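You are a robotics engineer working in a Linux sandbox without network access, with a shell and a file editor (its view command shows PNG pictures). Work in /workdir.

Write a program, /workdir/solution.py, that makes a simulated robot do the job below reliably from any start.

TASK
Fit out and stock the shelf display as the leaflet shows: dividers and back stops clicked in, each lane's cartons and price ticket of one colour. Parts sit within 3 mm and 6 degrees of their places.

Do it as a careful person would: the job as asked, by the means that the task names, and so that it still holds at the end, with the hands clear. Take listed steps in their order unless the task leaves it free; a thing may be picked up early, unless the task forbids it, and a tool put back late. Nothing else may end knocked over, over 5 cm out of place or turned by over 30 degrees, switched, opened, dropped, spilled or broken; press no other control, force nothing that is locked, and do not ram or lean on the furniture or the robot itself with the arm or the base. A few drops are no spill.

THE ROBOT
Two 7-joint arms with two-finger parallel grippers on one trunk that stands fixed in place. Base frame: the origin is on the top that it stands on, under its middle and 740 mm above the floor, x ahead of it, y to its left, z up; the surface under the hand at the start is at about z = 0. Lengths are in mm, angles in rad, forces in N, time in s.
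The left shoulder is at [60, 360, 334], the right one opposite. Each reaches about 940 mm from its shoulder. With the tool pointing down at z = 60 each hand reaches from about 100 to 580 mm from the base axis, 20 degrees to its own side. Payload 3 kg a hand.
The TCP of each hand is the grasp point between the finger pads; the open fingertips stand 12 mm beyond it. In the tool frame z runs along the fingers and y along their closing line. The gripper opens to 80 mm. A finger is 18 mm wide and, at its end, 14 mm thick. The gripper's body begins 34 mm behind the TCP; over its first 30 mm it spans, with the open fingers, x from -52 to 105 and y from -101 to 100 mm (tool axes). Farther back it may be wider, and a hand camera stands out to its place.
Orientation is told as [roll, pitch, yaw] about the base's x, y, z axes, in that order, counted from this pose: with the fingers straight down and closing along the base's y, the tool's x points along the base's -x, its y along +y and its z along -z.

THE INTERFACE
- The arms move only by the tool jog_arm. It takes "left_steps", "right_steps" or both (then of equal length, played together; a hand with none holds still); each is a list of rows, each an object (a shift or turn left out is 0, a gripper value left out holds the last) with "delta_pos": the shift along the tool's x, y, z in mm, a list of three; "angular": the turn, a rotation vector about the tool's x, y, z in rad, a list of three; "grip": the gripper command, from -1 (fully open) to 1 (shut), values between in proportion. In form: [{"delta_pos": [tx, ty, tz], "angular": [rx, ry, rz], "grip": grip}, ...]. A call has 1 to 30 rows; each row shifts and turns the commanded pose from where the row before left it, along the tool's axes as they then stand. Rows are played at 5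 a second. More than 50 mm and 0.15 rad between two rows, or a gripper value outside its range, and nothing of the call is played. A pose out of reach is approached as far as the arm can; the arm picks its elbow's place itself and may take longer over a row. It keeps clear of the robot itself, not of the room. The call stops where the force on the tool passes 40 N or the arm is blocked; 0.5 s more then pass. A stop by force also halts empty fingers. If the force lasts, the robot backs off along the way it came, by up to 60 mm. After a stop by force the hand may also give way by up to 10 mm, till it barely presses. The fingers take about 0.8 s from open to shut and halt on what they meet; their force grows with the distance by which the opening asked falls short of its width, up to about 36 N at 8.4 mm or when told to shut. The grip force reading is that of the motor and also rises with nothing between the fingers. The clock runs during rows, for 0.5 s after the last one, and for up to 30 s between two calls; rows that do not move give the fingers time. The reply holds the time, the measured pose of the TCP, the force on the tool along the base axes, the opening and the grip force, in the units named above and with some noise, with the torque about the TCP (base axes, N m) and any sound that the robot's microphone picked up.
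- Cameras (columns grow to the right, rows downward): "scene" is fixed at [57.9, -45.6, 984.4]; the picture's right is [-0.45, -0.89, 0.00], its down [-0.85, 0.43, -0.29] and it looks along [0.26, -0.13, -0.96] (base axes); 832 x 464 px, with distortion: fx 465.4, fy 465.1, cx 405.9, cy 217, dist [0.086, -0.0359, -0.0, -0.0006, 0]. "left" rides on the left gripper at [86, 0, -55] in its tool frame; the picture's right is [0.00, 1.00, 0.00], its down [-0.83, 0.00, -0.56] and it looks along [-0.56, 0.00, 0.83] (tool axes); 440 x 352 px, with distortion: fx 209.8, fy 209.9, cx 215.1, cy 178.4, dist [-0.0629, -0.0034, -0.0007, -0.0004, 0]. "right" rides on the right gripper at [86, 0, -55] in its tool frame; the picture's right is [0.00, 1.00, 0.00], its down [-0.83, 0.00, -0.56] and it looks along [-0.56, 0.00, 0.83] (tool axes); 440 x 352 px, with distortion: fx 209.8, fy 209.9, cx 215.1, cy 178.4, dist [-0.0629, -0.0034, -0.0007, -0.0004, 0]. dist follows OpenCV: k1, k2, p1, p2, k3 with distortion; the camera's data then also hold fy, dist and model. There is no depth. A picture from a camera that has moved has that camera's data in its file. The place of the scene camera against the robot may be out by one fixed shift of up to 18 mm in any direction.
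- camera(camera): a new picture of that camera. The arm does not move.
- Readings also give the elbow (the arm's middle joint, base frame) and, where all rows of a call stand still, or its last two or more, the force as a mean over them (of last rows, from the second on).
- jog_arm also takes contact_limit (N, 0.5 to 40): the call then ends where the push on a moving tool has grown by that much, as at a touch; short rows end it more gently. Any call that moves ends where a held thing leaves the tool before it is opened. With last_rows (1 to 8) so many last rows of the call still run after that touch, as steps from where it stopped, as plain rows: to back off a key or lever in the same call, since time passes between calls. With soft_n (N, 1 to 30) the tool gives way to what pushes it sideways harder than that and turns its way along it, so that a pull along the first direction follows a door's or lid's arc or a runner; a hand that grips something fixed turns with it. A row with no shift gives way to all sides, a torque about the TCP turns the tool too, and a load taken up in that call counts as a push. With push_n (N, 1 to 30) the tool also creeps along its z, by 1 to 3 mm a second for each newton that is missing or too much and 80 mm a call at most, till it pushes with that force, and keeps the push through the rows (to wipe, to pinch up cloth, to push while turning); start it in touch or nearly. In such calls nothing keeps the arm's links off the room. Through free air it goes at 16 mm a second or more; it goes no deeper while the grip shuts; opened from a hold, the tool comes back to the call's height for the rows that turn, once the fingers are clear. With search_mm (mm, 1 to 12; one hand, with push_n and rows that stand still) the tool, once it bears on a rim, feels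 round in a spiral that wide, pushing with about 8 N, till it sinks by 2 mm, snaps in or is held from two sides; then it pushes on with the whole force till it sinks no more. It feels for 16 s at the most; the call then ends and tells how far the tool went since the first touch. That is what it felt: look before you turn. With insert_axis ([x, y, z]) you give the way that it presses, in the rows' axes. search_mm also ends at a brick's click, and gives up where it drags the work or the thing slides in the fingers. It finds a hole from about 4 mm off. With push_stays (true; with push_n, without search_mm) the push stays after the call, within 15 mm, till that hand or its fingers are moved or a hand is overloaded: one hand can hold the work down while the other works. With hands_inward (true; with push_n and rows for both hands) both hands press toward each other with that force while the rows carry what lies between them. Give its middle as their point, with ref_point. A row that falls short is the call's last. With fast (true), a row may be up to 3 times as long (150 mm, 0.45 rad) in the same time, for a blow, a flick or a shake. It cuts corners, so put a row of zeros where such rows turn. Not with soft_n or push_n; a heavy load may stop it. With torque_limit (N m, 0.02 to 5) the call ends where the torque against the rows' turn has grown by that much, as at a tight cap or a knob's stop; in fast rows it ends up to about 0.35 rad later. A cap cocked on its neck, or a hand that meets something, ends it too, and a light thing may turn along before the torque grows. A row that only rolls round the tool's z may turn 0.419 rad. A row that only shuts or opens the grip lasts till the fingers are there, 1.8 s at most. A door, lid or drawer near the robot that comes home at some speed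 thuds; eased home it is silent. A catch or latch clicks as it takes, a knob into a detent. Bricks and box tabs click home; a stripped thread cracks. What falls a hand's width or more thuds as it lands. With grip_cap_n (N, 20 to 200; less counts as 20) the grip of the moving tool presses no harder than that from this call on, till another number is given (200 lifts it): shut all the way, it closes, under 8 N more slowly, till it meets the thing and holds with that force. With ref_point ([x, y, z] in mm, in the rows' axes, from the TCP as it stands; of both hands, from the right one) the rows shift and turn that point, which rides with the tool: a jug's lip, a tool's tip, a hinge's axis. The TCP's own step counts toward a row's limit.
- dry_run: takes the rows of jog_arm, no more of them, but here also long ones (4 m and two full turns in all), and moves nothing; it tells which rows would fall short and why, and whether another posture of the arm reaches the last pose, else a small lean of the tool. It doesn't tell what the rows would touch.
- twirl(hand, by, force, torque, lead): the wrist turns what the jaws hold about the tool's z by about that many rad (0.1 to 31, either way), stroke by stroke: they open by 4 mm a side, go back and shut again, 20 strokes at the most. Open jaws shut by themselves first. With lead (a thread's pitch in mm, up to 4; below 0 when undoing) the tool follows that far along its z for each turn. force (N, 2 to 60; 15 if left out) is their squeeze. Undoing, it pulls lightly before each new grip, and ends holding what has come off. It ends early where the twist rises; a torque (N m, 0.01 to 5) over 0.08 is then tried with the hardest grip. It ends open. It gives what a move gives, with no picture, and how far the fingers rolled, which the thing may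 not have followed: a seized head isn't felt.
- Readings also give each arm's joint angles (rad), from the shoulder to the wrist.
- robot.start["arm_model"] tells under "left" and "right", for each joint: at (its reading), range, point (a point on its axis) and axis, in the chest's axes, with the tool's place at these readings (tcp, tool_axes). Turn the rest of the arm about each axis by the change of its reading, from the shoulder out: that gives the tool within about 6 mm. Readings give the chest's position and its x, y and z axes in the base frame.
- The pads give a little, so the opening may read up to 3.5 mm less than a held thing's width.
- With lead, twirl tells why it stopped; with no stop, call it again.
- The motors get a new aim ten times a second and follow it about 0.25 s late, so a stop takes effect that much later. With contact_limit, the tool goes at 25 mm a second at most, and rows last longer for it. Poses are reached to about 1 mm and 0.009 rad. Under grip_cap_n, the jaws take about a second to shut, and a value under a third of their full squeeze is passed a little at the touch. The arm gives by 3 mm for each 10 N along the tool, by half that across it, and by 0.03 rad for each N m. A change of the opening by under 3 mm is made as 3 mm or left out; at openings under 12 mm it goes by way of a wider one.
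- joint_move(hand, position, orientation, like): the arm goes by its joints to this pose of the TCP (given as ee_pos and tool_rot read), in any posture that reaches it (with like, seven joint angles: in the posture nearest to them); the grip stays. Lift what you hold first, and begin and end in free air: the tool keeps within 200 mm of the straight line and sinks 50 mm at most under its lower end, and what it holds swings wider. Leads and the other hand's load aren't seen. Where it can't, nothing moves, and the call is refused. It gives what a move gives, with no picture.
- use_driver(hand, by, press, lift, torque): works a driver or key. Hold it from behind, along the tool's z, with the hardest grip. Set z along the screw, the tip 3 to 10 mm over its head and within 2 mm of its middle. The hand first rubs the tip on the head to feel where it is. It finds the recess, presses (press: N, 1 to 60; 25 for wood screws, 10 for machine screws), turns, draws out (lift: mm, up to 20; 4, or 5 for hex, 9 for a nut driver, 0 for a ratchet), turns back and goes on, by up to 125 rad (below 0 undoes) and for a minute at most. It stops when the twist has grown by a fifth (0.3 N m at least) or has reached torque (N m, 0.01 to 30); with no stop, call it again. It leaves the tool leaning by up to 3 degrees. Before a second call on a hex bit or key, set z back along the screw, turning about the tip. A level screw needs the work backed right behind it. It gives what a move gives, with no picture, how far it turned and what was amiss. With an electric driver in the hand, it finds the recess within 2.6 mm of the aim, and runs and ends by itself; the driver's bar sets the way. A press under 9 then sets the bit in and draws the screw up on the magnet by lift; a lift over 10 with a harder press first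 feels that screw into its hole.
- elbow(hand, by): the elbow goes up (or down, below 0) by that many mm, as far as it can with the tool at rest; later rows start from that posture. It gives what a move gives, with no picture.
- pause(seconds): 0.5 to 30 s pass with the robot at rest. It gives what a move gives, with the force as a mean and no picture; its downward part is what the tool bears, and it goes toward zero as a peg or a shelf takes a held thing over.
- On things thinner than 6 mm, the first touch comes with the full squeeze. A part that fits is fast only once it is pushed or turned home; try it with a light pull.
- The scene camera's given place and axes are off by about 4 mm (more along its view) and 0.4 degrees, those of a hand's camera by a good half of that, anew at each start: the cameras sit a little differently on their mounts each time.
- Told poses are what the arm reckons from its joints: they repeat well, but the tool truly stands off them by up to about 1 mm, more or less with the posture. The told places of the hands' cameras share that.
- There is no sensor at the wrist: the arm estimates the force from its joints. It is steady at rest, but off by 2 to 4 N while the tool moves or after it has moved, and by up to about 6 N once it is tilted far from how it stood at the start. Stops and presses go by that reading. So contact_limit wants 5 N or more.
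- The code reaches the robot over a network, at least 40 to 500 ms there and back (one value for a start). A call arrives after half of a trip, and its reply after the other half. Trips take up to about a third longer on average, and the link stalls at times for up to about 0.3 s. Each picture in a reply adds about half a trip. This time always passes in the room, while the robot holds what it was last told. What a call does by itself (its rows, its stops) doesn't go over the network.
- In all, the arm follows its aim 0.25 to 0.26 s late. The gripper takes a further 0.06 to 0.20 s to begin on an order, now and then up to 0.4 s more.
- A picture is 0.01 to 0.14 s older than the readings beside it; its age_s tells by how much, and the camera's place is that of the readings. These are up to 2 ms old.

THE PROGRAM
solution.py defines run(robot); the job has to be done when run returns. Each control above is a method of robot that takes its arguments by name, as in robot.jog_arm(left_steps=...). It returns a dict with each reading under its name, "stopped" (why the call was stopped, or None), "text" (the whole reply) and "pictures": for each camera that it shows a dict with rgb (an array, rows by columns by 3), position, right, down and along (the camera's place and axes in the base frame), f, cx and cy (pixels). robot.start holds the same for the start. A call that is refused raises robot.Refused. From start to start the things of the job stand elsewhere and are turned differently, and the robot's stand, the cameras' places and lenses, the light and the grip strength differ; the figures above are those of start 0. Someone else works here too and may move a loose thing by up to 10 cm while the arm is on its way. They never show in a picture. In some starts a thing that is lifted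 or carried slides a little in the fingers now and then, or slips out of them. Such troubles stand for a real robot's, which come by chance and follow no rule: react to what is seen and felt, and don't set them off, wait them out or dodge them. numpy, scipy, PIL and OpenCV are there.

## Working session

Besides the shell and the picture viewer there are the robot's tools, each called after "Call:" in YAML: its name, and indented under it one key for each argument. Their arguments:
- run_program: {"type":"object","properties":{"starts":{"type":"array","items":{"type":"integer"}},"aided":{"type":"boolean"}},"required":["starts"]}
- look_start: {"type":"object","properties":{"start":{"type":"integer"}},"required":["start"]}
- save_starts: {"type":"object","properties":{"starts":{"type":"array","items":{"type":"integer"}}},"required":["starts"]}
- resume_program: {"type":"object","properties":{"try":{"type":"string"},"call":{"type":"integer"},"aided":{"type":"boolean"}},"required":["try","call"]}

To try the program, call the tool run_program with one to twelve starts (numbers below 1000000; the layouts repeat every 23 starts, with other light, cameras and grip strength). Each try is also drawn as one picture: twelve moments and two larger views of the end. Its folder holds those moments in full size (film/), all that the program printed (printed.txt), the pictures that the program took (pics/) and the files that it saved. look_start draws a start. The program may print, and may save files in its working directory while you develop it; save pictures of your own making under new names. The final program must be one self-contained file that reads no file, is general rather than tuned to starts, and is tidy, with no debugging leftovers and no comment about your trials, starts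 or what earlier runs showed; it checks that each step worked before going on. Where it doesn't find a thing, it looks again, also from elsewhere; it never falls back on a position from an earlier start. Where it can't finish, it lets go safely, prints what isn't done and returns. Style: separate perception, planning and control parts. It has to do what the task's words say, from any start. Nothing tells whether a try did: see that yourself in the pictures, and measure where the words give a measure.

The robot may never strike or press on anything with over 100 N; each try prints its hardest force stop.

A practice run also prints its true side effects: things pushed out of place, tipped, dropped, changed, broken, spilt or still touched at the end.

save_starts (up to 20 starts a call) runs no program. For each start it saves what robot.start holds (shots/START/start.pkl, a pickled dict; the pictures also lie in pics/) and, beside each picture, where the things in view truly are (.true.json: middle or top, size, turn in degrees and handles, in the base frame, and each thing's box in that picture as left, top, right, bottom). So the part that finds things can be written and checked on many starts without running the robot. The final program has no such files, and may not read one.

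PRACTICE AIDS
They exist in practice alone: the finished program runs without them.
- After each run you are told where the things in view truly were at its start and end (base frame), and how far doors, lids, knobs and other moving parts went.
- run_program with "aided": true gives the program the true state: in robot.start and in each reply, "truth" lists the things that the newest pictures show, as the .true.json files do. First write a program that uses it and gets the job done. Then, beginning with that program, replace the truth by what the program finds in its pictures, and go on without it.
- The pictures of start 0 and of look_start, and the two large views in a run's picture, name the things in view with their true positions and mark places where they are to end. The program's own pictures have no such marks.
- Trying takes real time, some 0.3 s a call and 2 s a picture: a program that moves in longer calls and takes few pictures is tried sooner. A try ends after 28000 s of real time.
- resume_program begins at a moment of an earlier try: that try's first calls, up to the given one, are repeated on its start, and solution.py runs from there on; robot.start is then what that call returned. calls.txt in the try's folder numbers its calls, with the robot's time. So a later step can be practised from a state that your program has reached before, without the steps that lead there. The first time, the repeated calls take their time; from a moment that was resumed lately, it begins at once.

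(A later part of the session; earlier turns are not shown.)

Call:
run_program:
  starts: [83,84,85,86,87,88,89,90,91,92]
  aided: false

```text
start 83: the program ran to its end; ended at 1750 s after 859 calls; force stops 0; side effects: none; picture: runs/050_start83/film.png
truly, at the start (base frame, mm): display base middle [248.0, -21.0, 14.0], turned 10.0 degrees; front fence middle [269.0, -220.0, 27.0], turned -91.0 degrees; price ticket middle [219.0, -294.0, 23.0], turned -91.0 degrees; descaler carton middle [388.0, -491.0, 40.0], turned 118.0 degrees; descaler carton middle [507.0, -308.0, 40.0], turned -78.0 degrees; front fence middle [267.0, -295.0, 27.0], turned -91.0 degrees; price ticket middle [217.0, -369.0, 23.0], turned -91.0 degrees; drain cleaner carton middle [417.0, 59.0, 40.0], turned -76.0 degrees; drain cleaner carton middle [522.0, -395.0, 40.0], turned -56.0 degrees; front fence middle [265.0, -370.0, 27.0], turned -91.0 degrees; price ticket middle [221.0, -219.0, 23.0], turned -91.0 degrees; cistern block carton middle [411.0, -278.0, 40.0], turned -118.0 degrees; cistern block carton middle [490.0, -219.0, 40.0], turned -84.0 degrees; display header middle [407.0, 286.0, 71.0], turned -74.0 degrees; lane divider middle [239.0, 311.0, 33.0], turned -74.0 degrees; lane divider middle [252.0, 266.0, 33.0], turned -74.0 degrees
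truly, at the end (base frame, mm): display base middle [276.0, -51.0, 14.0], turned 10.0 degrees; price ticket middle [227.0, -149.0, 22.0], turned -170.0 degrees; descaler carton middle [218.0, -103.0, 47.0], turned -170.0 degrees; descaler carton middle [212.0, -66.0, 47.0], turned -170.0 degrees; front fence middle [353.0, -102.0, 26.0], turned 10.0 degrees; price ticket middle [292.0, -138.0, 22.0], turned -170.0 degrees; drain cleaner carton middle [283.0, -90.0, 47.0], turned -170.0 degrees; drain cleaner carton middle [276.0, -53.0, 47.0], turned -170.0 degrees; front fence middle [288.0, -113.0, 26.0], turned -170.0 degrees; price ticket middle [357.0, -126.0, 22.0], turned 10.0 degrees; cistern block carton middle [348.0, -77.0, 47.0], turned -170.0 degrees; cistern block carton middle [341.0, -41.0, 47.0], turned -169.0 degrees; display header middle [261.0, 34.0, 70.0], turned 10.0 degrees; lane divider middle [309.0, -45.0, 32.0], turned 10.0 degrees; lane divider middle [374.0, -33.0, 32.0], turned 10.0 degrees; lane divider middle [244.0, -57.0, 32.0], turned 10.0 degrees
real 2127 cpu 275 sim 1750 calls 859 setbacks 1 open 0 mem 270

start 84: the program ran to its end; ended at 2192 s after 987 calls; force stops 0; side effects: none; picture: runs/050_start84/film.png
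truly, at the start (base frame, mm): display base middle [305.0, -340.0, 14.0], turned -90.0 degrees; front fence middle [197.0, -549.0, 27.0], turned -93.0 degrees; price ticket middle [145.0, -621.0, 23.0], turned -93.0 degrees; descaler carton middle [542.0, -755.0, 40.0], turned -2.0 degrees; descaler carton middle [447.0, -520.0, 40.0], turned -65.0 degrees; front fence middle [193.0, -624.0, 27.0], turned -93.0 degrees; price ticket middle [141.0, -696.0, 23.0], turned -93.0 degrees; drain cleaner carton middle [349.0, -543.0, 40.0], turned -106.0 degrees; drain cleaner carton middle [374.0, -797.0, 40.0], turned 95.0 degrees; front fence middle [188.0, -699.0, 27.0], turned -93.0 degrees; price ticket middle [149.0, -547.0, 23.0], turned -93.0 degrees; cistern block carton middle [460.0, -619.0, 40.0], turned -117.0 degrees; cistern block carton middle [464.0, -410.0, 40.0], turned 65.0 degrees; display header middle [322.0, -103.0, 71.0], turned -89.0 degrees; lane divider middle [166.0, -36.0, 33.0], turned -89.0 degrees; lane divider middle [167.0, -82.0, 33.0], turned -89.0 degrees
truly, at the end (base frame, mm): display base middle [365.0, -339.0, 14.0], turned -90.0 degrees; front fence middle [301.0, -339.0, 26.0], turned -90.0 degrees; price ticket middle [277.0, -274.0, 22.0], turned 90.0 degrees; descaler carton middle [324.0, -273.0, 47.0], turned -89.0 degrees; descaler carton middle [363.0, -273.0, 47.0], turned 91.0 degrees; front fence middle [302.0, -406.0, 26.0], turned -90.0 degrees; price ticket middle [277.0, -340.0, 22.0], turned -90.0 degrees; drain cleaner carton middle [326.0, -340.0, 47.0], turned -90.0 degrees; drain cleaner carton middle [363.0, -339.0, 47.0], turned -90.0 degrees; front fence middle [301.0, -274.0, 26.0], turned -90.0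 degrees; price ticket middle [278.0, -406.0, 22.0], turned 90.0 degrees; cistern block carton middle [364.0, -406.0, 47.0], turned 90.0 degrees; cistern block carton middle [327.0, -405.0, 47.0], turned -89.0 degrees; display header middle [452.0, -339.0, 70.0], turned -90.0 degrees; lane divider middle [365.0, -240.0, 32.0], turned -90.0 degrees; lane divider middle [365.0, -306.0, 32.0], turned -90.0 degrees
real 2543 cpu 352 sim 2192 calls 978 setbacks 3 open 0 mem 269

start 85: the program ran to its end; ended at 2680 s after 1139 calls; force stops 0; side effects: none; picture: runs/050_start85/film.png
truly, at the start (base frame, mm): display base middle [209.0, -35.0, 14.0], turned 163.0 degrees; front fence middle [248.0, -238.0, 27.0], turned -97.0 degrees; price ticket middle [192.0, -306.0, 23.0], turned -97.0 degrees; descaler carton middle [251.0, -488.0, 40.0], turned -155.0 degrees; descaler carton middle [554.0, -292.0, 40.0], turned -106.0 degrees; front fence middle [239.0, -312.0, 27.0], turned -97.0 degrees; price ticket middle [183.0, -381.0, 23.0], turned -97.0 degrees; drain cleaner carton middle [408.0, 0.0, 40.0], turned 122.0 degrees; drain cleaner carton middle [406.0, -398.0, 40.0], turned 11.0 degrees; front fence middle [230.0, -386.0, 27.0], turned -97.0 degrees; price ticket middle [201.0, -232.0, 23.0], turned -97.0 degrees; cistern block carton middle [421.0, -281.0, 40.0], turned 29.0 degrees; cistern block carton middle [404.0, -159.0, 40.0], turned -27.0 degrees; display header middle [399.0, 257.0, 71.0], turned -80.0 degrees; lane divider middle [234.0, 298.0, 33.0], turned -80.0 degrees; lane divider middle [242.0, 253.0, 33.0], turned -80.0 degrees
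truly, at the end (base frame, mm): display base middle [250.0, -58.0, 14.0], turned 179.0 degrees; front fence middle [317.0, 5.0, 26.0], turned 180.0 degrees; price ticket middle [184.0, -120.0, 13.0], turned -1.0 degrees; descaler carton middle [317.0, -20.0, 47.0], turned 0.0 degrees; descaler carton middle [316.0, -56.0, 47.0], turned 0.0 degrees; front fence middle [185.0, 7.0, 26.0], turned -1.0 degrees; price ticket middle [251.0, 30.0, 22.0], turned -1.0 degrees; drain cleaner carton middle [251.0, -56.0, 47.0], turned 180.0 degrees; drain cleaner carton middle [251.0, -19.0, 47.0], turned 0.0 degrees; front fence middle [250.0, 6.0, 26.0], turned 0.0 degrees; price ticket middle [185.0, 30.0, 22.0], turned -1.0 degrees; cistern block carton middle [184.0, -56.0, 47.0], turned 179.0 degrees; cistern block carton middle [184.0, -18.0, 47.0], turned 0.0 degrees; display header middle [249.0, -144.0, 70.0], turned 180.0 degrees; lane divider middle [349.0, -59.0, 32.0], turned 179.0 degrees; lane divider middle [283.0, -59.0, 32.0], turned 179.0 degrees
real 2932 cpu 504 sim 2680 calls 1136 setbacks 10 open 2 mem 269

start 86: the program ran to its end; ended at 1880 s after 897 calls; force stops 0; side effects: none; picture: runs/050_start86/film.png
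truly, at the start (base frame, mm): display base middle [295.0, -324.0, 14.0], turned -12.0 degrees; front fence middle [209.0, -514.0, 27.0], turned -106.0 degrees; price ticket middle [141.0, -572.0, 23.0], turned -106.0 degrees; descaler carton middle [617.0, -747.0, 40.0], turned -150.0 degrees; descaler carton middle [561.0, -581.0, 40.0], turned -61.0 degrees; front fence middle [188.0, -586.0, 27.0], turned -106.0 degrees; price ticket middle [121.0, -644.0, 23.0], turned -106.0 degrees; drain cleaner carton middle [364.0, -525.0, 40.0], turned -68.0 degrees; drain cleaner carton middle [444.0, -729.0, 40.0], turned -21.0 degrees; front fence middle [167.0, -658.0, 27.0], turned -106.0 degrees; price ticket middle [162.0, -500.0, 23.0], turned -106.0 degrees; cistern block carton middle [370.0, -665.0, 40.0], turned -61.0 degrees; cistern block carton middle [425.0, -577.0, 40.0], turned -95.0 degrees; display header middle [464.0, -56.0, 71.0], turned -86.0 degrees; lane divider middle [305.0, 3.0, 33.0], turned -86.0 degrees; lane divider middle [308.0, -43.0, 33.0], turned -86.0 degrees
truly, at the end (base frame, mm): display base middle [354.0, -300.0, 14.0], turned -7.0 degrees; front fence middle [346.0, -363.0, 26.0], turned -7.0 degrees; price ticket middle [276.0, -379.0, 22.0], turned 173.0 degrees; descaler carton middle [283.0, -331.0, 47.0], turned -8.0 degrees; descaler carton middle [288.0, -293.0, 47.0], turned 173.0 degrees; front fence middle [411.0, -371.0, 26.0], turned -7.0 degrees; price ticket middle [342.0, -387.0, 22.0], turned 172.0 degrees; drain cleaner carton middle [353.0, -303.0, 47.0], turned -8.0 degrees; drain cleaner carton middle [348.0, -339.0, 47.0], turned 172.0 degrees; front fence middle [280.0, -355.0, 26.0], turned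 -7.0 degrees; price ticket middle [408.0, -396.0, 22.0], turned 173.0 degrees; cistern block carton middle [419.0, -310.0, 47.0], turned 172.0 degrees; cistern block carton middle [414.0, -347.0, 47.0], turned 173.0 degrees; display header middle [365.0, -212.0, 70.0], turned -7.0 degrees; lane divider middle [256.0, -287.0, 32.0], turned -8.0 degrees; lane divider middle [321.0, -295.0, 32.0], turned -7.0 degrees
real 2318 cpu 363 sim 1880 calls 894 setbacks 3 open 0 mem 270

start 87: the program ran to its end; ended at 2478 s after 1121 calls; force stops 0; side effects: none; picture: runs/050_start87/film.png
truly, at the start (base frame, mm): display base middle [242.0, -75.0, 14.0], turned 90.0 degrees; front fence middle [254.0, -245.0, 27.0], turned -95.0 degrees; price ticket middle [200.0, -316.0, 23.0], turned -95.0 degrees; descaler carton middle [227.0, -540.0, 40.0], turned -77.0 degrees; descaler carton middle [402.0, -241.0, 40.0], turned -63.0 degrees; front fence middle [248.0, -320.0, 27.0], turned -95.0 degrees; price ticket middle [194.0, -390.0, 23.0], turned -95.0 degrees; drain cleaner carton middle [418.0, -104.0, 40.0], turned -109.0 degrees; drain cleaner carton middle [333.0, -523.0, 40.0], turned 14.0 degrees; front fence middle [242.0, -394.0, 27.0], turned -95.0 degrees; price ticket middle [206.0, -241.0, 23.0], turned -95.0 degrees; cistern block carton middle [401.0, -344.0, 40.0], turned 20.0 degrees; cistern block carton middle [467.0, -224.0, 40.0], turned -106.0 degrees; display header middle [454.0, 169.0, 71.0], turned -96.0 degrees; lane divider middle [308.0, 255.0, 33.0], turned -96.0 degrees; lane divider middle [303.0, 209.0, 33.0], turned -96.0 degrees
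truly, at the end (base frame, mm): display base middle [241.0, -75.0, 14.0], turned 89.0 degrees; price ticket middle [328.0, -143.0, 22.0], turned -91.0 degrees; descaler carton middle [280.0, -140.0, 47.0], turned -91.0 degrees; descaler carton middle [242.0, -141.0, 47.0], turned -91.0 degrees; price ticket middle [329.0, -76.0, 22.0], turned 89.0 degrees; drain cleaner carton middle [243.0, -74.0, 47.0], turned -90.0 degrees; drain cleaner carton middle [280.0, -76.0, 47.0], turned 89.0 degrees; price ticket middle [330.0, -10.0, 22.0], turned 90.0 degrees; cistern block carton middle [244.0, -8.0, 47.0], turned 89.0 degrees; cistern block carton middle [280.0, -10.0, 47.0], turned -91.0 degrees; display header middle [155.0, -74.0, 70.0], turned 90.0 degrees; lane divider middle [240.0, -108.0, 32.0], turned 89.0 degrees; lane divider middle [240.0, -174.0, 32.0], turned 89.0 degrees; lane divider middle [241.0, -42.0, 32.0], turned 89.0 degrees; lane divider middle [242.0, 24.0, 32.0], turned 89.0 degrees; back stop middle [207.0, -75.0, 36.0], turned 89.0 degrees
real 2840 cpu 515 sim 2477 calls 1120 setbacks 10 open 0 mem 269

start 88: the program ran to its end; ended at 2305 s after 1061 calls; force stops 0; side effects: none; picture: runs/050_start88/film.png
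truly, at the start (base frame, mm): display base middle [305.0, -140.0, 14.0], turned -90.0 degrees; front fence middle [263.0, -327.0, 27.0], turned -90.0 degrees; price ticket middle [215.0, -402.0, 23.0], turned -90.0 degrees; descaler carton middle [476.0, -331.0, 40.0], turned -62.0 degrees; front fence middle [263.0, -402.0, 27.0], turned -90.0 degrees; price ticket middle [215.0, -477.0, 23.0], turned -90.0 degrees; drain cleaner carton middle [129.0, -194.0, 40.0], turned -40.0 degrees; drain cleaner carton middle [459.0, -489.0, 40.0], turned -72.0 degrees; front fence middle [263.0, -477.0, 27.0], turned -90.0 degrees; price ticket middle [215.0, -327.0, 23.0], turned -90.0 degrees; cistern block carton middle [414.0, -342.0, 40.0], turned -90.0 degrees; cistern block carton middle [455.0, -114.0, 40.0], turned -22.0 degrees; display header middle [324.0, 100.0, 71.0], turned -109.0 degrees; lane divider middle [199.0, 215.0, 33.0], turned -109.0 degrees; lane divider middle [185.0, 172.0, 33.0], turned -109.0 degrees; lane divider middle [170.0, 128.0, 33.0], turned -109.0 degrees
truly, at the end (base frame, mm): display base middle [304.0, -140.0, 14.0], turned -90.0 degrees; front fence middle [241.0, -73.0, 26.0], turned 90.0 degrees; price ticket middle [216.0, -73.0, 22.0], turned 90.0 degrees; descaler carton middle [265.0, -74.0, 47.0], turned 90.0 degrees; descaler carton middle [302.0, -74.0, 47.0], turned 90.0 degrees; front fence middle [240.0, -206.0, 26.0], turned 90.0 degrees; price ticket middle [216.0, -140.0, 22.0], turned 90.0 degrees; drain cleaner carton middle [264.0, -140.0, 47.0], turned 90.0 degrees; drain cleaner carton middle [302.0, -139.0, 47.0], turned 90.0 degrees; front fence middle [241.0, -139.0, 26.0], turned 90.0 degrees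; price ticket middle [217.0, -206.0, 22.0], turned -90.0 degrees; cistern block carton middle [301.0, -205.0, 47.0], turned 90.0 degrees; cistern block carton middle [265.0, -205.0, 47.0], turned 90.0 degrees; display header middle [390.0, -140.0, 70.0], turned -90.0 degrees; lane divider middle [304.0, -107.0, 32.0], turned -90.0 degrees; lane divider middle [304.0, -41.0, 32.0], turned -90.0 degrees
real 2580 cpu 387 sim 2305 calls 1059 setbacks 3 open 0 mem 314

start 89: the program ran to its end; ended at 1930 s after 973 calls; force stops 0; side effects: none; picture: runs/050_start89/film.png
truly, at the start (base frame, mm): display base middle [284.0, -405.0, 14.0], turned 179.0 degrees; front fence middle [205.0, -589.0, 27.0], turned -117.0 degrees; price ticket middle [128.0, -635.0, 23.0], turned -117.0 degrees; descaler carton middle [309.0, -880.0, 40.0], turned 73.0 degrees; descaler carton middle [573.0, -684.0, 40.0], turned -116.0 degrees; front fence middle [171.0, -656.0, 27.0], turned -117.0 degrees; price ticket middle [94.0, -702.0, 23.0], turned -117.0 degrees; drain cleaner carton middle [440.0, -489.0, 40.0], turned -86.0 degrees; drain cleaner carton middle [491.0, -822.0, 40.0], turned 114.0 degrees; front fence middle [137.0, -723.0, 27.0], turned -117.0 degrees; price ticket middle [162.0, -568.0, 23.0], turned -117.0 degrees; cistern block carton middle [447.0, -669.0, 40.0], turned -58.0 degrees; cistern block carton middle [399.0, -593.0, 40.0], turned 91.0 degrees; display header middle [355.0, -173.0, 71.0], turned -105.0 degrees; lane divider middle [223.0, -66.0, 33.0], turned -105.0 degrees; lane divider middle [211.0, -110.0, 33.0], turned -105.0 degrees
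truly, at the end (base frame, mm): display base middle [337.0, -445.0, 14.0], turned 174.0 degrees; front fence middle [344.0, -381.0, 26.0], turned -6.0 degrees; price ticket middle [413.0, -365.0, 22.0], turned -6.0 degrees; descaler carton middle [407.0, -413.0, 47.0], turned 174.0 degrees; descaler carton middle [403.0, -449.0, 47.0], turned -6.0 degrees; front fence middle [278.0, -374.0, 26.0], turned -6.0 degrees; price ticket middle [347.0, -358.0, 22.0], turned -6.0 degrees; drain cleaner carton middle [341.0, -405.0, 47.0], turned 174.0 degrees; drain cleaner carton middle [338.0, -444.0, 47.0], turned 174.0 degrees; front fence middle [410.0, -388.0, 26.0], turned 174.0 degrees; price ticket middle [281.0, -350.0, 22.0], turned -6.0 degrees; cistern block carton middle [276.0, -398.0, 47.0], turned -6.0 degrees; cistern block carton middle [272.0, -436.0, 47.0], turned 174.0 degrees; display header middle [328.0, -530.0, 70.0], turned 174.0 degrees; lane divider middle [436.0, -455.0, 32.0], turned 174.0 degrees; lane divider middle [370.0, -448.0, 32.0], turned 174.0 degrees
real 2354 cpu 397 sim 1930 calls 965 setbacks 3 open 0 mem 269

start 90: the program ran to its end; ended at 1921 s after 880 calls; force stops 0; side effects: none; picture: runs/050_start90/film.png
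truly, at the start (base frame, mm): display base middle [349.0, -158.0, 14.0], turned -93.0 degrees; front fence middle [263.0, -327.0, 27.0], turned -90.0 degrees; price ticket middle [215.0, -402.0, 23.0], turned -90.0 degrees; descaler carton middle [345.0, -570.0, 40.0], turned 169.0 degrees; descaler carton middle [480.0, -418.0, 40.0], turned -110.0 degrees; front fence middle [263.0, -402.0, 27.0], turned -90.0 degrees; price ticket middle [215.0, -477.0, 23.0], turned -90.0 degrees; drain cleaner carton middle [402.0, -325.0, 40.0], turned -87.0 degrees; drain cleaner carton middle [519.0, -506.0, 40.0], turned -55.0 degrees; front fence middle [263.0, -477.0, 27.0], turned -90.0 degrees; price ticket middle [215.0, -327.0, 23.0], turned -90.0 degrees; cistern block carton middle [406.0, -427.0, 40.0], turned -82.0 degrees; cistern block carton middle [505.0, -322.0, 40.0], turned -86.0 degrees; display header middle [324.0, 168.0, 71.0], turned -69.0 degrees; lane divider middle [154.0, 176.0, 33.0], turned -69.0 degrees; lane divider middle [171.0, 133.0, 33.0], turned -69.0 degrees
truly, at the end (base frame, mm): display base middle [347.0, -158.0, 14.0], turned -93.0 degrees; front fence middle [287.0, -89.0, 26.0], turned -93.0 degrees; price ticket middle [263.0, -87.0, 22.0], turned 87.0 degrees; descaler carton middle [349.0, -92.0, 47.0], turned 87.0 degrees; descaler carton middle [312.0, -89.0, 47.0], turned 87.0 degrees; front fence middle [280.0, -221.0, 26.0], turned 88.0 degrees; price ticket middle [259.0, -154.0, 22.0], turned 87.0 degrees; drain cleaner carton middle [309.0, -156.0, 47.0], turned 87.0 degrees; drain cleaner carton middle [346.0, -158.0, 47.0], turned 87.0 degrees; front fence middle [284.0, -155.0, 26.0], turned -93.0 degrees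; price ticket middle [256.0, -220.0, 22.0], turned 87.0 degrees; cistern block carton middle [304.0, -222.0, 47.0], turned -92.0 degrees; cistern block carton middle [342.0, -225.0, 47.0], turned 87.0 degrees; display header middle [433.0, -163.0, 70.0], turned -93.0 degrees; lane divider middle [342.0, -257.0, 32.0], turned -93.0 degrees; lane divider middle [352.0, -59.0, 32.0], turned -93.0 degrees
real 2275 cpu 329 sim 1921 calls 880 setbacks 2 open 0 mem 267

start 91: the program ran to its end; ended at 1635 s after 878 calls; force stops 0; side effects: none; picture: runs/050_start91/film.png
truly, at the start (base frame, mm): display base middle [305.0, -40.0, 14.0], turned -90.0 degrees; front fence middle [217.0, -211.0, 27.0], turned -90.0 degrees; price ticket middle [169.0, -286.0, 23.0], turned -90.0 degrees; descaler carton middle [560.0, -306.0, 40.0], turned -90.0 degrees; descaler carton middle [369.0, -204.0, 40.0], turned -78.0 degrees; front fence middle [217.0, -286.0, 27.0], turned -90.0 degrees; price ticket middle [168.0, -361.0, 23.0], turned -90.0 degrees; drain cleaner carton middle [161.0, 7.0, 40.0], turned 122.0 degrees; drain cleaner carton middle [470.0, -411.0, 40.0], turned 166.0 degrees; front fence middle [216.0, -361.0, 27.0], turned -90.0 degrees; price ticket middle [169.0, -211.0, 23.0], turned -90.0 degrees; cistern block carton middle [400.0, -342.0, 40.0], turned -110.0 degrees; cistern block carton middle [492.0, -236.0, 40.0], turned -93.0 degrees; display header middle [384.0, 254.0, 71.0], turned -85.0 degrees; lane divider middle [223.0, 309.0, 33.0], turned -85.0 degrees; lane divider middle [227.0, 263.0, 33.0], turned -85.0 degrees
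truly, at the end (base frame, mm): display base middle [304.0, -41.0, 14.0], turned -90.0 degrees; front fence middle [240.0, 25.0, 26.0], turned 90.0 degrees; price ticket middle [216.0, 26.0, 22.0], turned 90.0 degrees; descaler carton middle [302.0, 25.0, 47.0], turned 90.0 degrees; descaler carton middle [265.0, 25.0, 47.0], turned 90.0 degrees; front fence middle [240.0, -107.0, 26.0], turned 90.0 degrees; price ticket middle [216.0, -40.0, 22.0], turned 90.0 degrees; drain cleaner carton middle [264.0, -40.0, 47.0], turned -90.0 degrees; drain cleaner carton middle [302.0, -41.0, 47.0], turned -90.0 degrees; front fence middle [240.0, -41.0, 26.0], turned 89.0 degrees; price ticket middle [216.0, -107.0, 22.0], turned 90.0 degrees; cistern block carton middle [265.0, -107.0, 47.0], turned 90.0 degrees; cistern block carton middle [302.0, -108.0, 47.0], turned 90.0 degrees; display header middle [390.0, -41.0, 70.0], turned -90.0 degrees; lane divider middle [304.0, 58.0, 32.0], turned -90.0 degrees; lane divider middle [304.0, -8.0, 32.0], turned -90.0 degrees
real 1971 cpu 287 sim 1635 calls 874 setbacks 2 open 0 mem 268

start 92: the program ran to its end; ended at 4597 s after 1767 calls; force stops 0; side effects: none; picture: runs/050_start92/film.png
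truly, at the start (base frame, mm): display base middle [256.0, -172.0, 14.0], turned -176.0 degrees; front fence middle [263.0, -327.0, 27.0], turned -90.0 degrees; price ticket middle [215.0, -402.0, 23.0], turned -90.0 degrees; descaler carton middle [422.0, -501.0, 40.0], turned 96.0 degrees; descaler carton middle [535.0, -321.0, 40.0], turned -102.0 degrees; front fence middle [263.0, -402.0, 27.0], turned -90.0 degrees; price ticket middle [215.0, -477.0, 23.0], turned -90.0 degrees; drain cleaner carton middle [428.0, -224.0, 40.0], turned 7.0 degrees; drain cleaner carton middle [201.0, -559.0, 40.0], turned -70.0 degrees; front fence middle [263.0, -477.0, 27.0], turned -90.0 degrees; price ticket middle [215.0, -327.0, 23.0], turned -90.0 degrees; cistern block carton middle [454.0, -392.0, 40.0], turned -86.0 degrees; cistern block carton middle [468.0, -310.0, 40.0], turned -168.0 degrees; display header middle [448.0, 77.0, 71.0], turned -104.0 degrees; lane divider middle [314.0, 180.0, 33.0], turned -104.0 degrees; lane divider middle [303.0, 136.0, 33.0], turned -104.0 degrees
truly, at the end (base frame, mm): display base middle [267.0, -175.0, 14.0], turned 180.0 degrees; front fence middle [333.0, -111.0, 26.0], turned 0.0 degrees; price ticket middle [334.0, -87.0, 22.0], turned 179.0 degrees; descaler carton middle [332.0, -135.0, 47.0], turned 180.0 degrees; descaler carton middle [332.0, -173.0, 47.0], turned 0.0 degrees; front fence middle [267.0, -111.0, 26.0], turned 0.0 degrees; price ticket middle [267.0, -86.0, 22.0], turned 0.0 degrees; drain cleaner carton middle [266.0, -172.0, 47.0], turned 180.0 degrees; drain cleaner carton middle [266.0, -135.0, 47.0], turned -1.0 degrees; front fence middle [201.0, -110.0, 26.0], turned 0.0 degrees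; price ticket middle [201.0, -86.0, 22.0], turned 0.0 degrees; cistern block carton middle [201.0, -134.0, 47.0], turned 0.0 degrees; cistern block carton middle [200.0, -172.0, 47.0], turned 0.0 degrees; display header middle [266.0, -263.0, 70.0], turned 180.0 degrees; lane divider middle [366.0, -175.0, 32.0], turned -180.0 degrees; lane divider middle [300.0, -175.0, 32.0], turned 180.0 degrees
real 4898 cpu 1235 sim 4597 calls 1766 setbacks 18 open 0 mem 297
```

```bash
cd /workdir; for s in 85 92 87; do echo "== $s"; dev/sb.sh 50 $s 44; done; for s in 83 84 86 88 89 90 91; do echo "== $s"; dev/sb.sh 50 $s 12 | grep -v HO; done; grep "Not done" runs/050*/trace.txt
```

```text
== 85

65 ! divider needs another way down
188 ! left arm was stopped (left hand): the held thing left the tool
188 ! divider slipped out of the fingers
197 = divider [282 113 3 -91 90] 
197 CARRY divider [282 113 3 -91 90] HO
357 ! back stop did not go home
361 ! back stop needs another way down x2
383 CARRY back stop [325 -251 25 -143 90] HO
783 ! right arm was stopped (right hand): the held thing left the tool
783 ! orange carton slipped out of the fingers
791 = orange carton [476 -347 25 140 90] 
893 ! left arm was stopped (left hand): the held thing left the tool
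893 ! blue ticket slipped out of the fingers
915 = blue ticket [183 -134 12 -1 88] 
988 SEARCH []
1003 = fence [322 3 12 178 14] unseated 
1003 = blue ticket [184 -135 9 -0 74] 
1018 = fence [319 -1 7 -179 9] 
1018 = blue ticket [184 -135 11 -0 80] 
1018 SEARCH [] x3
1133 = blue ticket [182 -135 10 -2 79] 
== 92

247 CARRY back stop [491 -572 17 90 90] HO
415 FIND tray [262 -399 0 -89 0] m0.07 n948
543 FIND tray [262 -400 0 -89 0] m0.08 n796
700 FIND tray [262 -401 0 -90 0] m0.38 n582
819 = orange ticket [249 -82 7 3 9] unseated 
868 = orange ticket [247 -76 10 4 1] unseated 
875 ! orange ticket needs another grasp x2
896 ! fingers missed the orange ticket
907 = green ticket [181 -83 8 1 14] unseated 
914 ! orange ticket is not seen where it was
926 = orange ticket [248 -78 3 4 2] 
966 ! fingers missed the green ticket
978 = divider [365 -173 7 179 0] 
978 = divider [299 -173 7 179 0] 
978 = divider [233 -173 7 179 0] 
978 = divider [167 -173 7 179 0] 
978 = back stop [332 -207 7 179 0] 
978 = back stop [200 -207 7 179 0] 
978 = back stop [266 -207 7 179 0] 
978 = fence [332 -109 7 -0 0] 
978 = fence [200 -109 7 -0 0] 
978 = fence [266 -109 7 -0 0] 
978 = blue carton [332 -171 7 179 0] 
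978 = green carton [200 -170 7 179 0] 
978 = orange carton [266 -171 7 179 0] 
978 = blue carton [332 -134 7 179 0] 
978 = green carton [200 -133 7 179 0] 
978 = orange carton [266 -134 7 179 0] 
978 = blue ticket [332 -84 7 0 15] unseated 
978 = green ticket [200 -83 8 -1 15] 
978 = orange ticket [266 -85 7 -0 0] 
999 ! blue ticket needs another way down
1041 SEARCH []
1053 = fence [266 -112 7 -0 0] unseated 
1053 = orange ticket [280 -105 51 -153 110] unseated 
1053 = blue ticket [333 -84 6 0 8] unseated 
1073 ! blue ticket needs another way down
1092 ! green ticket is not seen where it was
1106 = blue ticket [334 -76 12 179 96] unseated 
1110 ! green ticket is not seen where it was
1117 = orange ticket [265 -111 12 -1 18] 
1137 ! green ticket needs another way down
1170 ! orange ticket needs another grasp x3
== 87

193 ! back stop is not seen where it was
212 = back stop [287 -253 10 -93 1] 
468 ! orange carton slipped out of the fingers
477 = orange carton [331 -482 17 140 90] 
549 ! blue carton slipped out of the fingers
562 = blue carton [245 -529 0 -73 0] 
654 ! right arm was stopped (right hand): the held thing left the tool
654 ! orange carton slipped out of the fingers
664 = orange carton [383 -403 17 7 90] 
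843 ! orange ticket needs another grasp x2
887 ! orange ticket is not seen to stand as it was put
899 = orange ticket [311 -76 15 -93 90] unseated 
925 = orange ticket [341 -77 1 -90 90] 
956 CARRY orange ticket [430 -74 1 -0 90] HO
995 ! left arm was stopped (left hand): the held thing left the tool
995 ! orange ticket slipped out of the fingers
1007 = orange ticket [414 -125 1 -7 90] 
1007 CARRY orange ticket [414 -125 1 -7 90] HO
== 83

777 ! header did not go home
== 84

638 ! orange carton needs another way down
807 ! right arm is too cramped to work on the orange ticket there
848 ! right hand was stopped on its way down
== 86

386 = fence [403 -371 12 -6 14] unseated 
511 ! orange carton slipped out of the fingers
519 = orange carton [371 -536 0 -66 0] 
783 ! orange ticket is not seen to stand as it was put
798 = orange ticket [342 -389 7 172 13] unseated 
817 ! orange ticket needs another way down
== 88

200 ! back stop needs another grasp
217 = back stop [327 -477 8 -91 0] 
294 ! fingers missed the back stop
766 ! blue carton needs another way down
1007 = blue carton [263 -74 7 -89 0] unseated 
== 89

160 ! divider slipped out of the fingers
177 = divider [176 -114 20 -171 89] 
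350 ! back stop slipped out of the fingers
359 = fence [137 -723 8 -116 10] 
359 = back stop [169 -731 8 -146 0] 
474 ! fence slipped out of the fingers
484 = fence [170 -657 8 -116 0] 
== 90

320 ! fence is not seen to stand as it was put
334 = fence [286 -95 12 -93 14] unseated 
352 ! fence needs another way down
== 91

227 ! back stop is not seen where it was
241 = back stop [255 -327 8 -90 0] 
655 ! left arm is too cramped to work on the blue ticket there
runs/050_start85/trace.txt:1136 2679.6 PRINT Not done: the fence at [-66. -64.] on the base.
runs/050_start85/trace.txt:1136 2679.6 PRINT Not done: the ticket at [-66. -88.] on the base.
```

```bash
cd /workdir && W=140 dev/tx.sh 50 92 700 1000 | grep -v " rack \| tray \|CHANGED" | head -130
```

```text
 700 1664.6 UPDATE 4 [255 -171 0.]
 700 1664.6 base [-0.2 -0.1 0.4 0 0 0.] m0.55 n4522
 700 1664.6 review green ticket [214.1 -326.] [-0 0 0 0 0 0.] m0.40 n302 t1.0 v4 
 700 1664.6 review back stop* [323.5 -200.8] [-0.4 -0.7 0 0 0 -0.5] m0.30 n269 t1.0 v4 
 700 1664.6 review back stop* [191.7 -209.1] [-0.1 -1.1 0 0 0 -1.3] m0.37 n268 t0.9 v4 
 700 1664.6 review green carton* [187.1 -135.8] [-0 -0.7 0 0 0 0.] m0.50 n498 t0.9 v4 
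 700 1664.6 CARRY blue ticket [214.1 -401.1 8 -90.1 0.] -> [315.8 -79.1 7 3.6 0.] seat cost 4.6
 take right c2.4 w48 o62.0 tip[0 0 16.] lean40 n2 h140 q[-0.4 -0.5 0.2 2.9 0 1.4 -0.2]
 leave right c0.6 w48 o62.0 tip[0 0 16.] lean40 n2 h140 q[0.8 0.1 0.2 2.4 -0.4 1.3 -0.4]
 704 1701.7 locate5 blue ticket [214.1 -401.1] [-0.3 0.5 0 0 0 -0.5] m0.54 n72 t1.0 v1 
 704 1701.7 locate5 blue ticket [214.1 -401.1] [-0.3 0.5 0 0 0 -0.5] m0.54 n72 t1.0 v1 
 706 1709.2 locate3 blue ticket [214.6 -400.8] [0.3 -0.6 0 0 0 0.5] m0.61 n72 t1.0 v1 
 706 1709.2 locate3 blue ticket [214.6 -400.8] [0.2 -0.5 0 0 0 0.4] m0.58 n144 t1.0 v2 
 710 1717.0 shut 47.5 18.1 [1.8 0.4 -1.] 
 717 1730.2 held [0.7 0.2 1 -0.1 -0.2 0.] [0.69, 0.54, 0.43, 0.72] 
 717 1730.2 base [-0.2 -0 -0.1 0 0 -0.1] m0.53 n1273
 719 1739.1 held [0.1 0 0 -0 0.1 -0.] [0.43, 0.38, 0.57, 0.45] 
 719 1739.1 base [0.1 0.6 0.3 0 0 0.1] m0.50 n368
 722 1744.4 ins [-0.7 -0.3 8.3] [1.7 -3.5 0.4] 
 723 1746.9 ins [-0.3 -0.1 -0.9] [2.2 -2.5 -0.4] row 8 (right hand): touch 
 727 1751.4 review blue ticket* [316 -79.6] [0.3 0.4 0 0 0 -1.] m0.40 n83 t1.0 v1 
 729 1758.1 CARRY green ticket [214.1 -326 8 -90 0.] -> [184.3 -87.9 7 3.6 0.] seat cost 4.6
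 take left c1.5 w48 o62.0 tip[0 0 22.] lean14 n2 h140 q[0.4 1.3 1.5 1.4 -1.1 1.4 -1.3]
 leave left c1.5 w48 o62.0 tip[0 0 22.] lean14 n2 h140 q[-0.4 1 1.7 2.5 -1.3 1 0.6]
 738 1775.4 locate5 green ticket [214.1 -326.] [0.5 -0.4 0 0 0 0.4] m0.65 n132 t1.0 v1 
 738 1775.4 locate5 green ticket [214.1 -326.] [0.5 -0.4 0 0 0 0.4] m0.65 n132 t1.0 v1 
 740 1783.4 locate3 green ticket [213.7 -326.5] [0.3 -0.2 0 0 0 -0.6] m0.76 n132 t1.0 v1 
 740 1783.4 locate3 green ticket [213.7 -326.5] [0.2 -0.1 0 0 0 -0.3] m0.69 n264 t1.0 v2 
 744 1790.7 shut 47.5 17.5 [-1.3 -0.2 -2.7] 
 751 1804.6 held [0.3 0.2 -0.1 0 0.1 -0.1] [0.76, 0.21, 0.24, 0.76] 
 751 1804.6 base [0.6 -0.5 0 0 0 -0.] m0.70 n759
 754 1815.1 held [0.2 0 -0.2 0 0.2 -0.] [0.7, 0.34, 0.4, 0.7] 
 754 1815.1 base [-0.3 -0.1 0.1 0 0 -0.] m0.61 n320
 757 1820.5 ins [0.6 -0.8 8.9] [-0.2 0.2 -2.2] 
 758 1822.9 ins [0.3 -0.6 0.] [-0.1 -0.6 1.2] row 7 (left hand): touch 
 762 1827.2 review green ticket* [184 -87.2] [0.3 0.4 0 0 0 -0.] m0.74 n120 t1.0 v1 
 764 1834.1 CARRY orange ticket [214 -476 8 -90 0.] -> [249.9 -83.1 7 3.5 0.] seat cost 5.0
 take right c1.4 w48 o62.0 tip[0 0 16.] lean40 n2 h140 q[-0.5 -0.4 0.1 2.9 -0.2 1.3 -0.3]
 leave right c2.0 w48 o50.4 tip[0 0 16.] lean40 n2 h140 q[0.9 -0 0.2 2.5 -0.3 1.3 -0.3]
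 773 1850.6 locate5 orange ticket [214 -476.] [0.4 -0.4 0 0 0 -0.1] m0.53 n72 t1.0 v1 
 773 1850.6 locate5 orange ticket [214 -476.] [0.4 -0.4 0 0 0 -0.1] m0.53 n72 t1.0 v1 
 775 1858.2 locate3 orange ticket [213.7 -476.4] [-0 -0 0 0 0 0.2] m0.51 n72 t1.0 v1 
 775 1858.2 locate3 orange ticket [213.7 -476.4] [0 -0 0 0 0 0.2] m0.51 n144 t1.0 v2 
 779 1866.1 shut 47.5 18.6 [1.6 -1.5 -0.6] 
 787 1881.2 held [0.1 0.1 0.1 -0 0 -0.] [0.45, 0.46, 0.33, 0.47] 
 787 1881.2 base [-0.3 0.2 -0.3 0 0 0.1] m0.55 n1210
 789 1889.8 held [-1.3 -0 1.2 0 3.6 -0.] [0.52, 0.46, 0.19, 0.42] 
 789 1889.8 base [-0 0.5 0.3 0 0 0.1] m0.31 n359
 792 1895.8 ins [-0.1 -0.7 9.3] [2.7 -2 0.7] 
 793 1897.8 ins [0.1 -0.8 3.9] [0.7 -0.5 -0.4] row 5 (right hand): touch 
 794 1900.8 ins [0 -0.2 -2.] [0.9 -2.9 5.2] {'push_n': 8} 
 795 1902.0 ins [0 -0.3 -1.9] [0.6 -1.7 6.1] 
 799 1907.4 review orange ticket* [250 -83.9] [-0.2 -1.2 0 0 0 0.1] m0.50 n64 t0.4 v1 
 806 1923.9 LOOK AGAIN [256 -172 0.] []
 819 1952.7 UPDATE 4 [256 -172 0.]
 819 1952.7 base [0.2 -0.7 0.3 0 0 -0.] m0.54 n4264
 819 1952.7 review back stop* [323.5 -200.7] [-0.1 -0.8 0 0 0 -0.2] m0.32 n269 t1.0 v4 
 819 1952.7 review back stop* [191.7 -209.1] [-0.4 -1 0 0 0 -0.7] m0.37 n263 t0.9 v4 
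 819 1952.7 review orange carton* [252.9 -131.5] [0.8 -1.1 0 0 0 -0.2] m0.49 n487 t0.6 v4 
 819 1952.7 review orange ticket* [249.9 -83.1] [-0.1 0.3 0 9.7 -0.5 0.2] m0.61 n290 t0.6 v4 
 819 1952.7 CARRY orange ticket [249.7 -82.8 7 3.8 9.8] -> [249.9 -83.1 7 3.6 0.] seat cost 4.8
 take right c2.0 w48 o50.4 tip[0 0 22.] lean30 n2 h140 q[0.8 -0.2 0.3 2.6 -0.2 1.2 -0.4]
 leave right c0.8 w48 o51.2 tip[0 0 22.] lean40 n2 h140 q[0.9 -0 0.2 2.5 -0.3 1.4 -0.3]
 824 1981.6 locate5 orange ticket [249.7 -82.8] [0.5 -0 -0 -0 -0.1 -0.6] m0.85 n40 t1.0 v1 
 824 1981.6 locate5 orange ticket [249.7 -82.8] [0.5 -0 -0 -0 -0.1 -0.6] m0.85 n40 t1.0 v1 
 826 1989.4 locate3 orange ticket [250.2 -82.8] [-0.3 -0.4 0.1 0 0.1 0.6] m0.59 n82 t1.0 v1 
 826 1989.4 locate3 orange ticket [250.2 -82.8] [-0.3 -0.4 0.1 0 0.1 0.5] m0.65 n123 t1.0 v2 
 830 1996.4 shut 47.5 18.0 [0.9 -0.9 1.1] 
 836 2007.1 held [0.3 0.2 0.3 0.1 0.1 -0.1] [0.33, 0.44, 0.44, 0.4] 
 836 2007.1 base [-0.1 0.1 -0.2 0 0 -0.] m0.55 n1220
 838 2016.3 held [-6.9 -0 5 -0 -9.9 0.] [0.46, 0.54, 0.25, 0.46] 
 838 2016.3 base [0 0.7 0.3 0 0 -0.] m0.31 n362
 841 2022.3 ins [0.1 0.7 8.6] [1.5 0.1 0.6] 
 842 2025.0 ins [-0.3 0.1 -4.1] [1.8 -2.4 0.5] row 9 (right hand): touch 
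 843 2036.1 ins [-2.5 4.9 -19.7] [-0.4 -0.5 0.6] {'push_n': 8, 'search_mm': 3} row 10 (right hand): it sank and bears again, or is held from
 844 2037.8 ins [-1 1.7 -19.6] [-0.3 1 -0.2] 
 848 2043.2 review orange ticket* [250.1 -83.9] [-2.2 2.5 1.2 -3.2 5 1.8] m0.47 n83 t0.8 v1 
 855 2059.6 LOOK AGAIN [256 -172 0.] []
 868 2088.4 UPDATE 4 [256 -172 0.]
 868 2088.4 base [0.3 -0.8 0.3 0 0 0.] m0.54 n4260
 868 2088.4 review back stop* [323.3 -200.7] [-0.5 -1 0 0 0 0.5] m0.32 n270 t1.0 v4 
 868 2088.4 review back stop* [191.6 -209.1] [-0.4 -0.8 0 0 0 -0.9] m0.36 n265 t0.9 v4 
 868 2088.4 review back stop* [257.5 -204.9] [-0.1 -1.1 0 0 0 -0.7] m0.49 n259 t0.9 v4 
 868 2088.4 review orange carton* [252.8 -131.5] [0.8 -1.1 0 0 0 -0.2] m0.48 n487 t0.6 v4 
 868 2088.4 review orange ticket* [249.7 -83.1] [-1.5 6.8 3.8 -0.4 -1.4 0.7] m0.49 n249 t0.7 v4 
 868 2088.4 CARRY orange ticket [247.8 -76.5 10.8 4.3 1.4] -> [249.7 -83.1 7 3.6 0.] seat cost 5.0
 take right c0.9 w48 o51.2 tip[0 4 17.] lean22 n2 h140 q[0.8 -0.2 0.3 2.6 -0.2 1 -0.4]
 leave right c2.1 w48 o50.4 tip[0 4 17.] lean22 n2 h140 q[0.6 -0.2 0.4 2.7 -0.1 1 -0.5]
 873 2117.3 locate5 orange ticket [247.8 -76.5] [0.1 -3.7 -0 0 -0 0.1] m0.41 n83 t0.4 v1 
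 873 2117.3 locate5 orange ticket [247.8 -76.5] [0.1 -3.7 -0 0 -0 0.1] m0.41 n83 t0.4 v1 
 875 2124.7 locate3 orange ticket [248.2 -80.1] [1.4 -3.2 -0.1 -0 0 -1.5] m0.31 n143 t0.5 v1 
 875 2124.7 locate3 orange ticket [248.2 -80.1] [1 -3.2 -0 -0 0 -1.5] m0.22 n226 t0.4 v2 
 875 2124.7 SETBACK the orange ticket needs another grasp
 877 2131.1 CARRY orange ticket [249.4 -83.3 10.8 2.9 1.4] -> [249.7 -83.1 7 3.6 0.] seat cost 6.4
 take left c2.7 w48 o50.4 tip[0 4 22.] lean14 n2 h140 q[0.8 -0.1 0.4 2.6 0.3 0.4 -0.6]
 leave left c1.6 w48 o51.2 tip[0 4 22.] lean14 n2 h140 q[0.4 -0.1 0.8 2.6 0.4 0.4 -0.7]
 883 2142.9 locate5 orange ticket [249.4 -83.3] [-0.1 4.9 0 -0.2 0.1 -8.2] m0.36 n138 t0.5 v1 
 883 2142.9 locate5 orange ticket [249.4 -83.3] [-0.1 4.9 0 -0.2 0.1 -8.2] m0.36 n138 t0.5 v1 
 883 2142.9 SETBACK the orange ticket needs another grasp
 883 2142.9 CARRY orange ticket [249.1 -78.4 10.8 -5.3 1.4] -> [249.7 -83.1 7 3.6 0.] seat cost 4.2
 take right c0.8 w48 o51.2 tip[0 0 22.] lean40 n2 h140 q[0.8 0 0.3 2.4 -0.2 1.4 -0.2]
 leave right c0.8 w48 o51.2 tip[0 0 22.] lean40 n2 h140 q[0.9 -0 0.2 2.5 -0.3 1.4 -0.3]
 889 2156.5 locate5 orange ticket [249.1 -78.4] [-1.2 1.1 0 0.1 -0 4.4] m0.51 n77 t0.4 v1 
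 889 2156.5 locate5 orange ticket [249.1 -78.4] [-1.2 1.1 0 0.1 -0 4.4] m0.51 n77 t0.4 v1 
 891 2164.2 locate3 orange ticket [248 -77.1] [0.5 -2.2 -0 0.1 -0 4.2] m0.36 n83 t0.9 v1 
 891 2164.2 locate3 orange ticket [248 -77.1] [-0.1 -0.9 -0 -0 0 -0.9] m0.35 n154 t0.4 v2 
 895 2172.8 shut 0.0 4.5 [2.1 -1.2 0.] 
 896 2174.4 SETBACK the fingers missed the orange ticket
 898 2180.8 LOOK AGAIN [248 -78 26.] []
 907 2202.0 UPDATE 3 [248 -78 26.]
 907 2202.0 base [0 0.1 -0.2 0 0 0.1] m0.55 n3005
 907 2202.0 review back stop* [323.4 -200.7] [0.2 -0.8 0 0 0 -2.3] m0.34 n212 t1.0 v3 
 907 2202.0 review back stop* [191.6 -209.2] [-0.1 -0.2 0 0 0 0.5] m0.37 n212 t0.0 v3 
 907 2202.0 review back stop* [257.5 -205.] [0.1 0.2 0 0 0 0.1] m0.40 n204 t0.3 v3 
 907 2202.0 review blue carton* [318.6 -127.4] [0.4 0.7 0 0 0 -0.6] m0.48 n334 t0.9 v3 
 907 2202.0 review green carton* [186.9 -135.9] [-0.2 -0.8 0 0 0 0.1] m0.44 n339 t0.9 v3 
 907 2202.0 review orange carton* [252.8 -131.6] [0.5 -0.4 0 0 0 -0.9] m0.45 n311 t0.7 v3 
 907 2202.0 review blue ticket* [315.5 -79.] [-0.2 -1.5 0 0 0 0.9] m0.36 n384 t1.0 v3 
 907 2202.0 review green ticket* [183.8 -87.5] [0 -1.4 0 0 0 -0.8] m0.36 n378 t1.0 v3 
 907 2202.0 review orange ticket [247.8 -78.1] [1.4 -1.3 -3.4 0.4 -0.7 6.8] m0.36 n399 t-0.3 v3 
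 907 2202.0 CARRY orange ticket [247.8 -78.1 10.8 -1.8 1.4] -> [249.6 -83.2 7 3.7 0.] seat cost 6.2
 take left c1.3 w48 o53.0 tip[0 0 22.] lean9 n3 h140 q[-0.1 0.4 1.2 2.3 -0.5 0.6 -3.2]
 leave left c2.8 w48 o50.4 tip[0 0 22.] lean8 n2 h140 q[-0.5 0.7 1.6 2.5 -0.9 0.8 -2.8]
 914 2247.2 locate5 orange ticket [247.8 -78.1] [0.3 -4.8 -0 0 -0 0.3] m0.05 n77 t0.1 v1 
 914 2247.2 SETBACK the orange ticket is not seen where it was
 914 2247.2 LOOK AGAIN [247 -78 26.] []
 926 2275.8 UPDATE 3 [247 -78 26.]
 926 2275.8 base [0.1 0.1 0.2 0 0 -0.1] m0.55 n3279
 926 2275.8 review back stop* [323.3 -200.9] [0.2 -0.2 0 0 0 0.1] m0.49 n127 t0.9 v3 
 926 2275.8 review back stop* [191.5 -209.3] [0.4 -0.1 0 0 0 0.1] m0.31 n156 t0.6 v3 
```

```bash
cd /workdir && cat > /tmp/a.py <<'E'
exec(open('/workdir/dev/load.py').read())
R=Run((50,92)); ims=[]
for c in R.calls(787,907):
    v=R.view(c); ims.append(cropat(v,(250,-83,22),55,2.2,text=c))
save(ims[:25],5)
E
python3 /tmp/a.py
```

```text
(no output)
```

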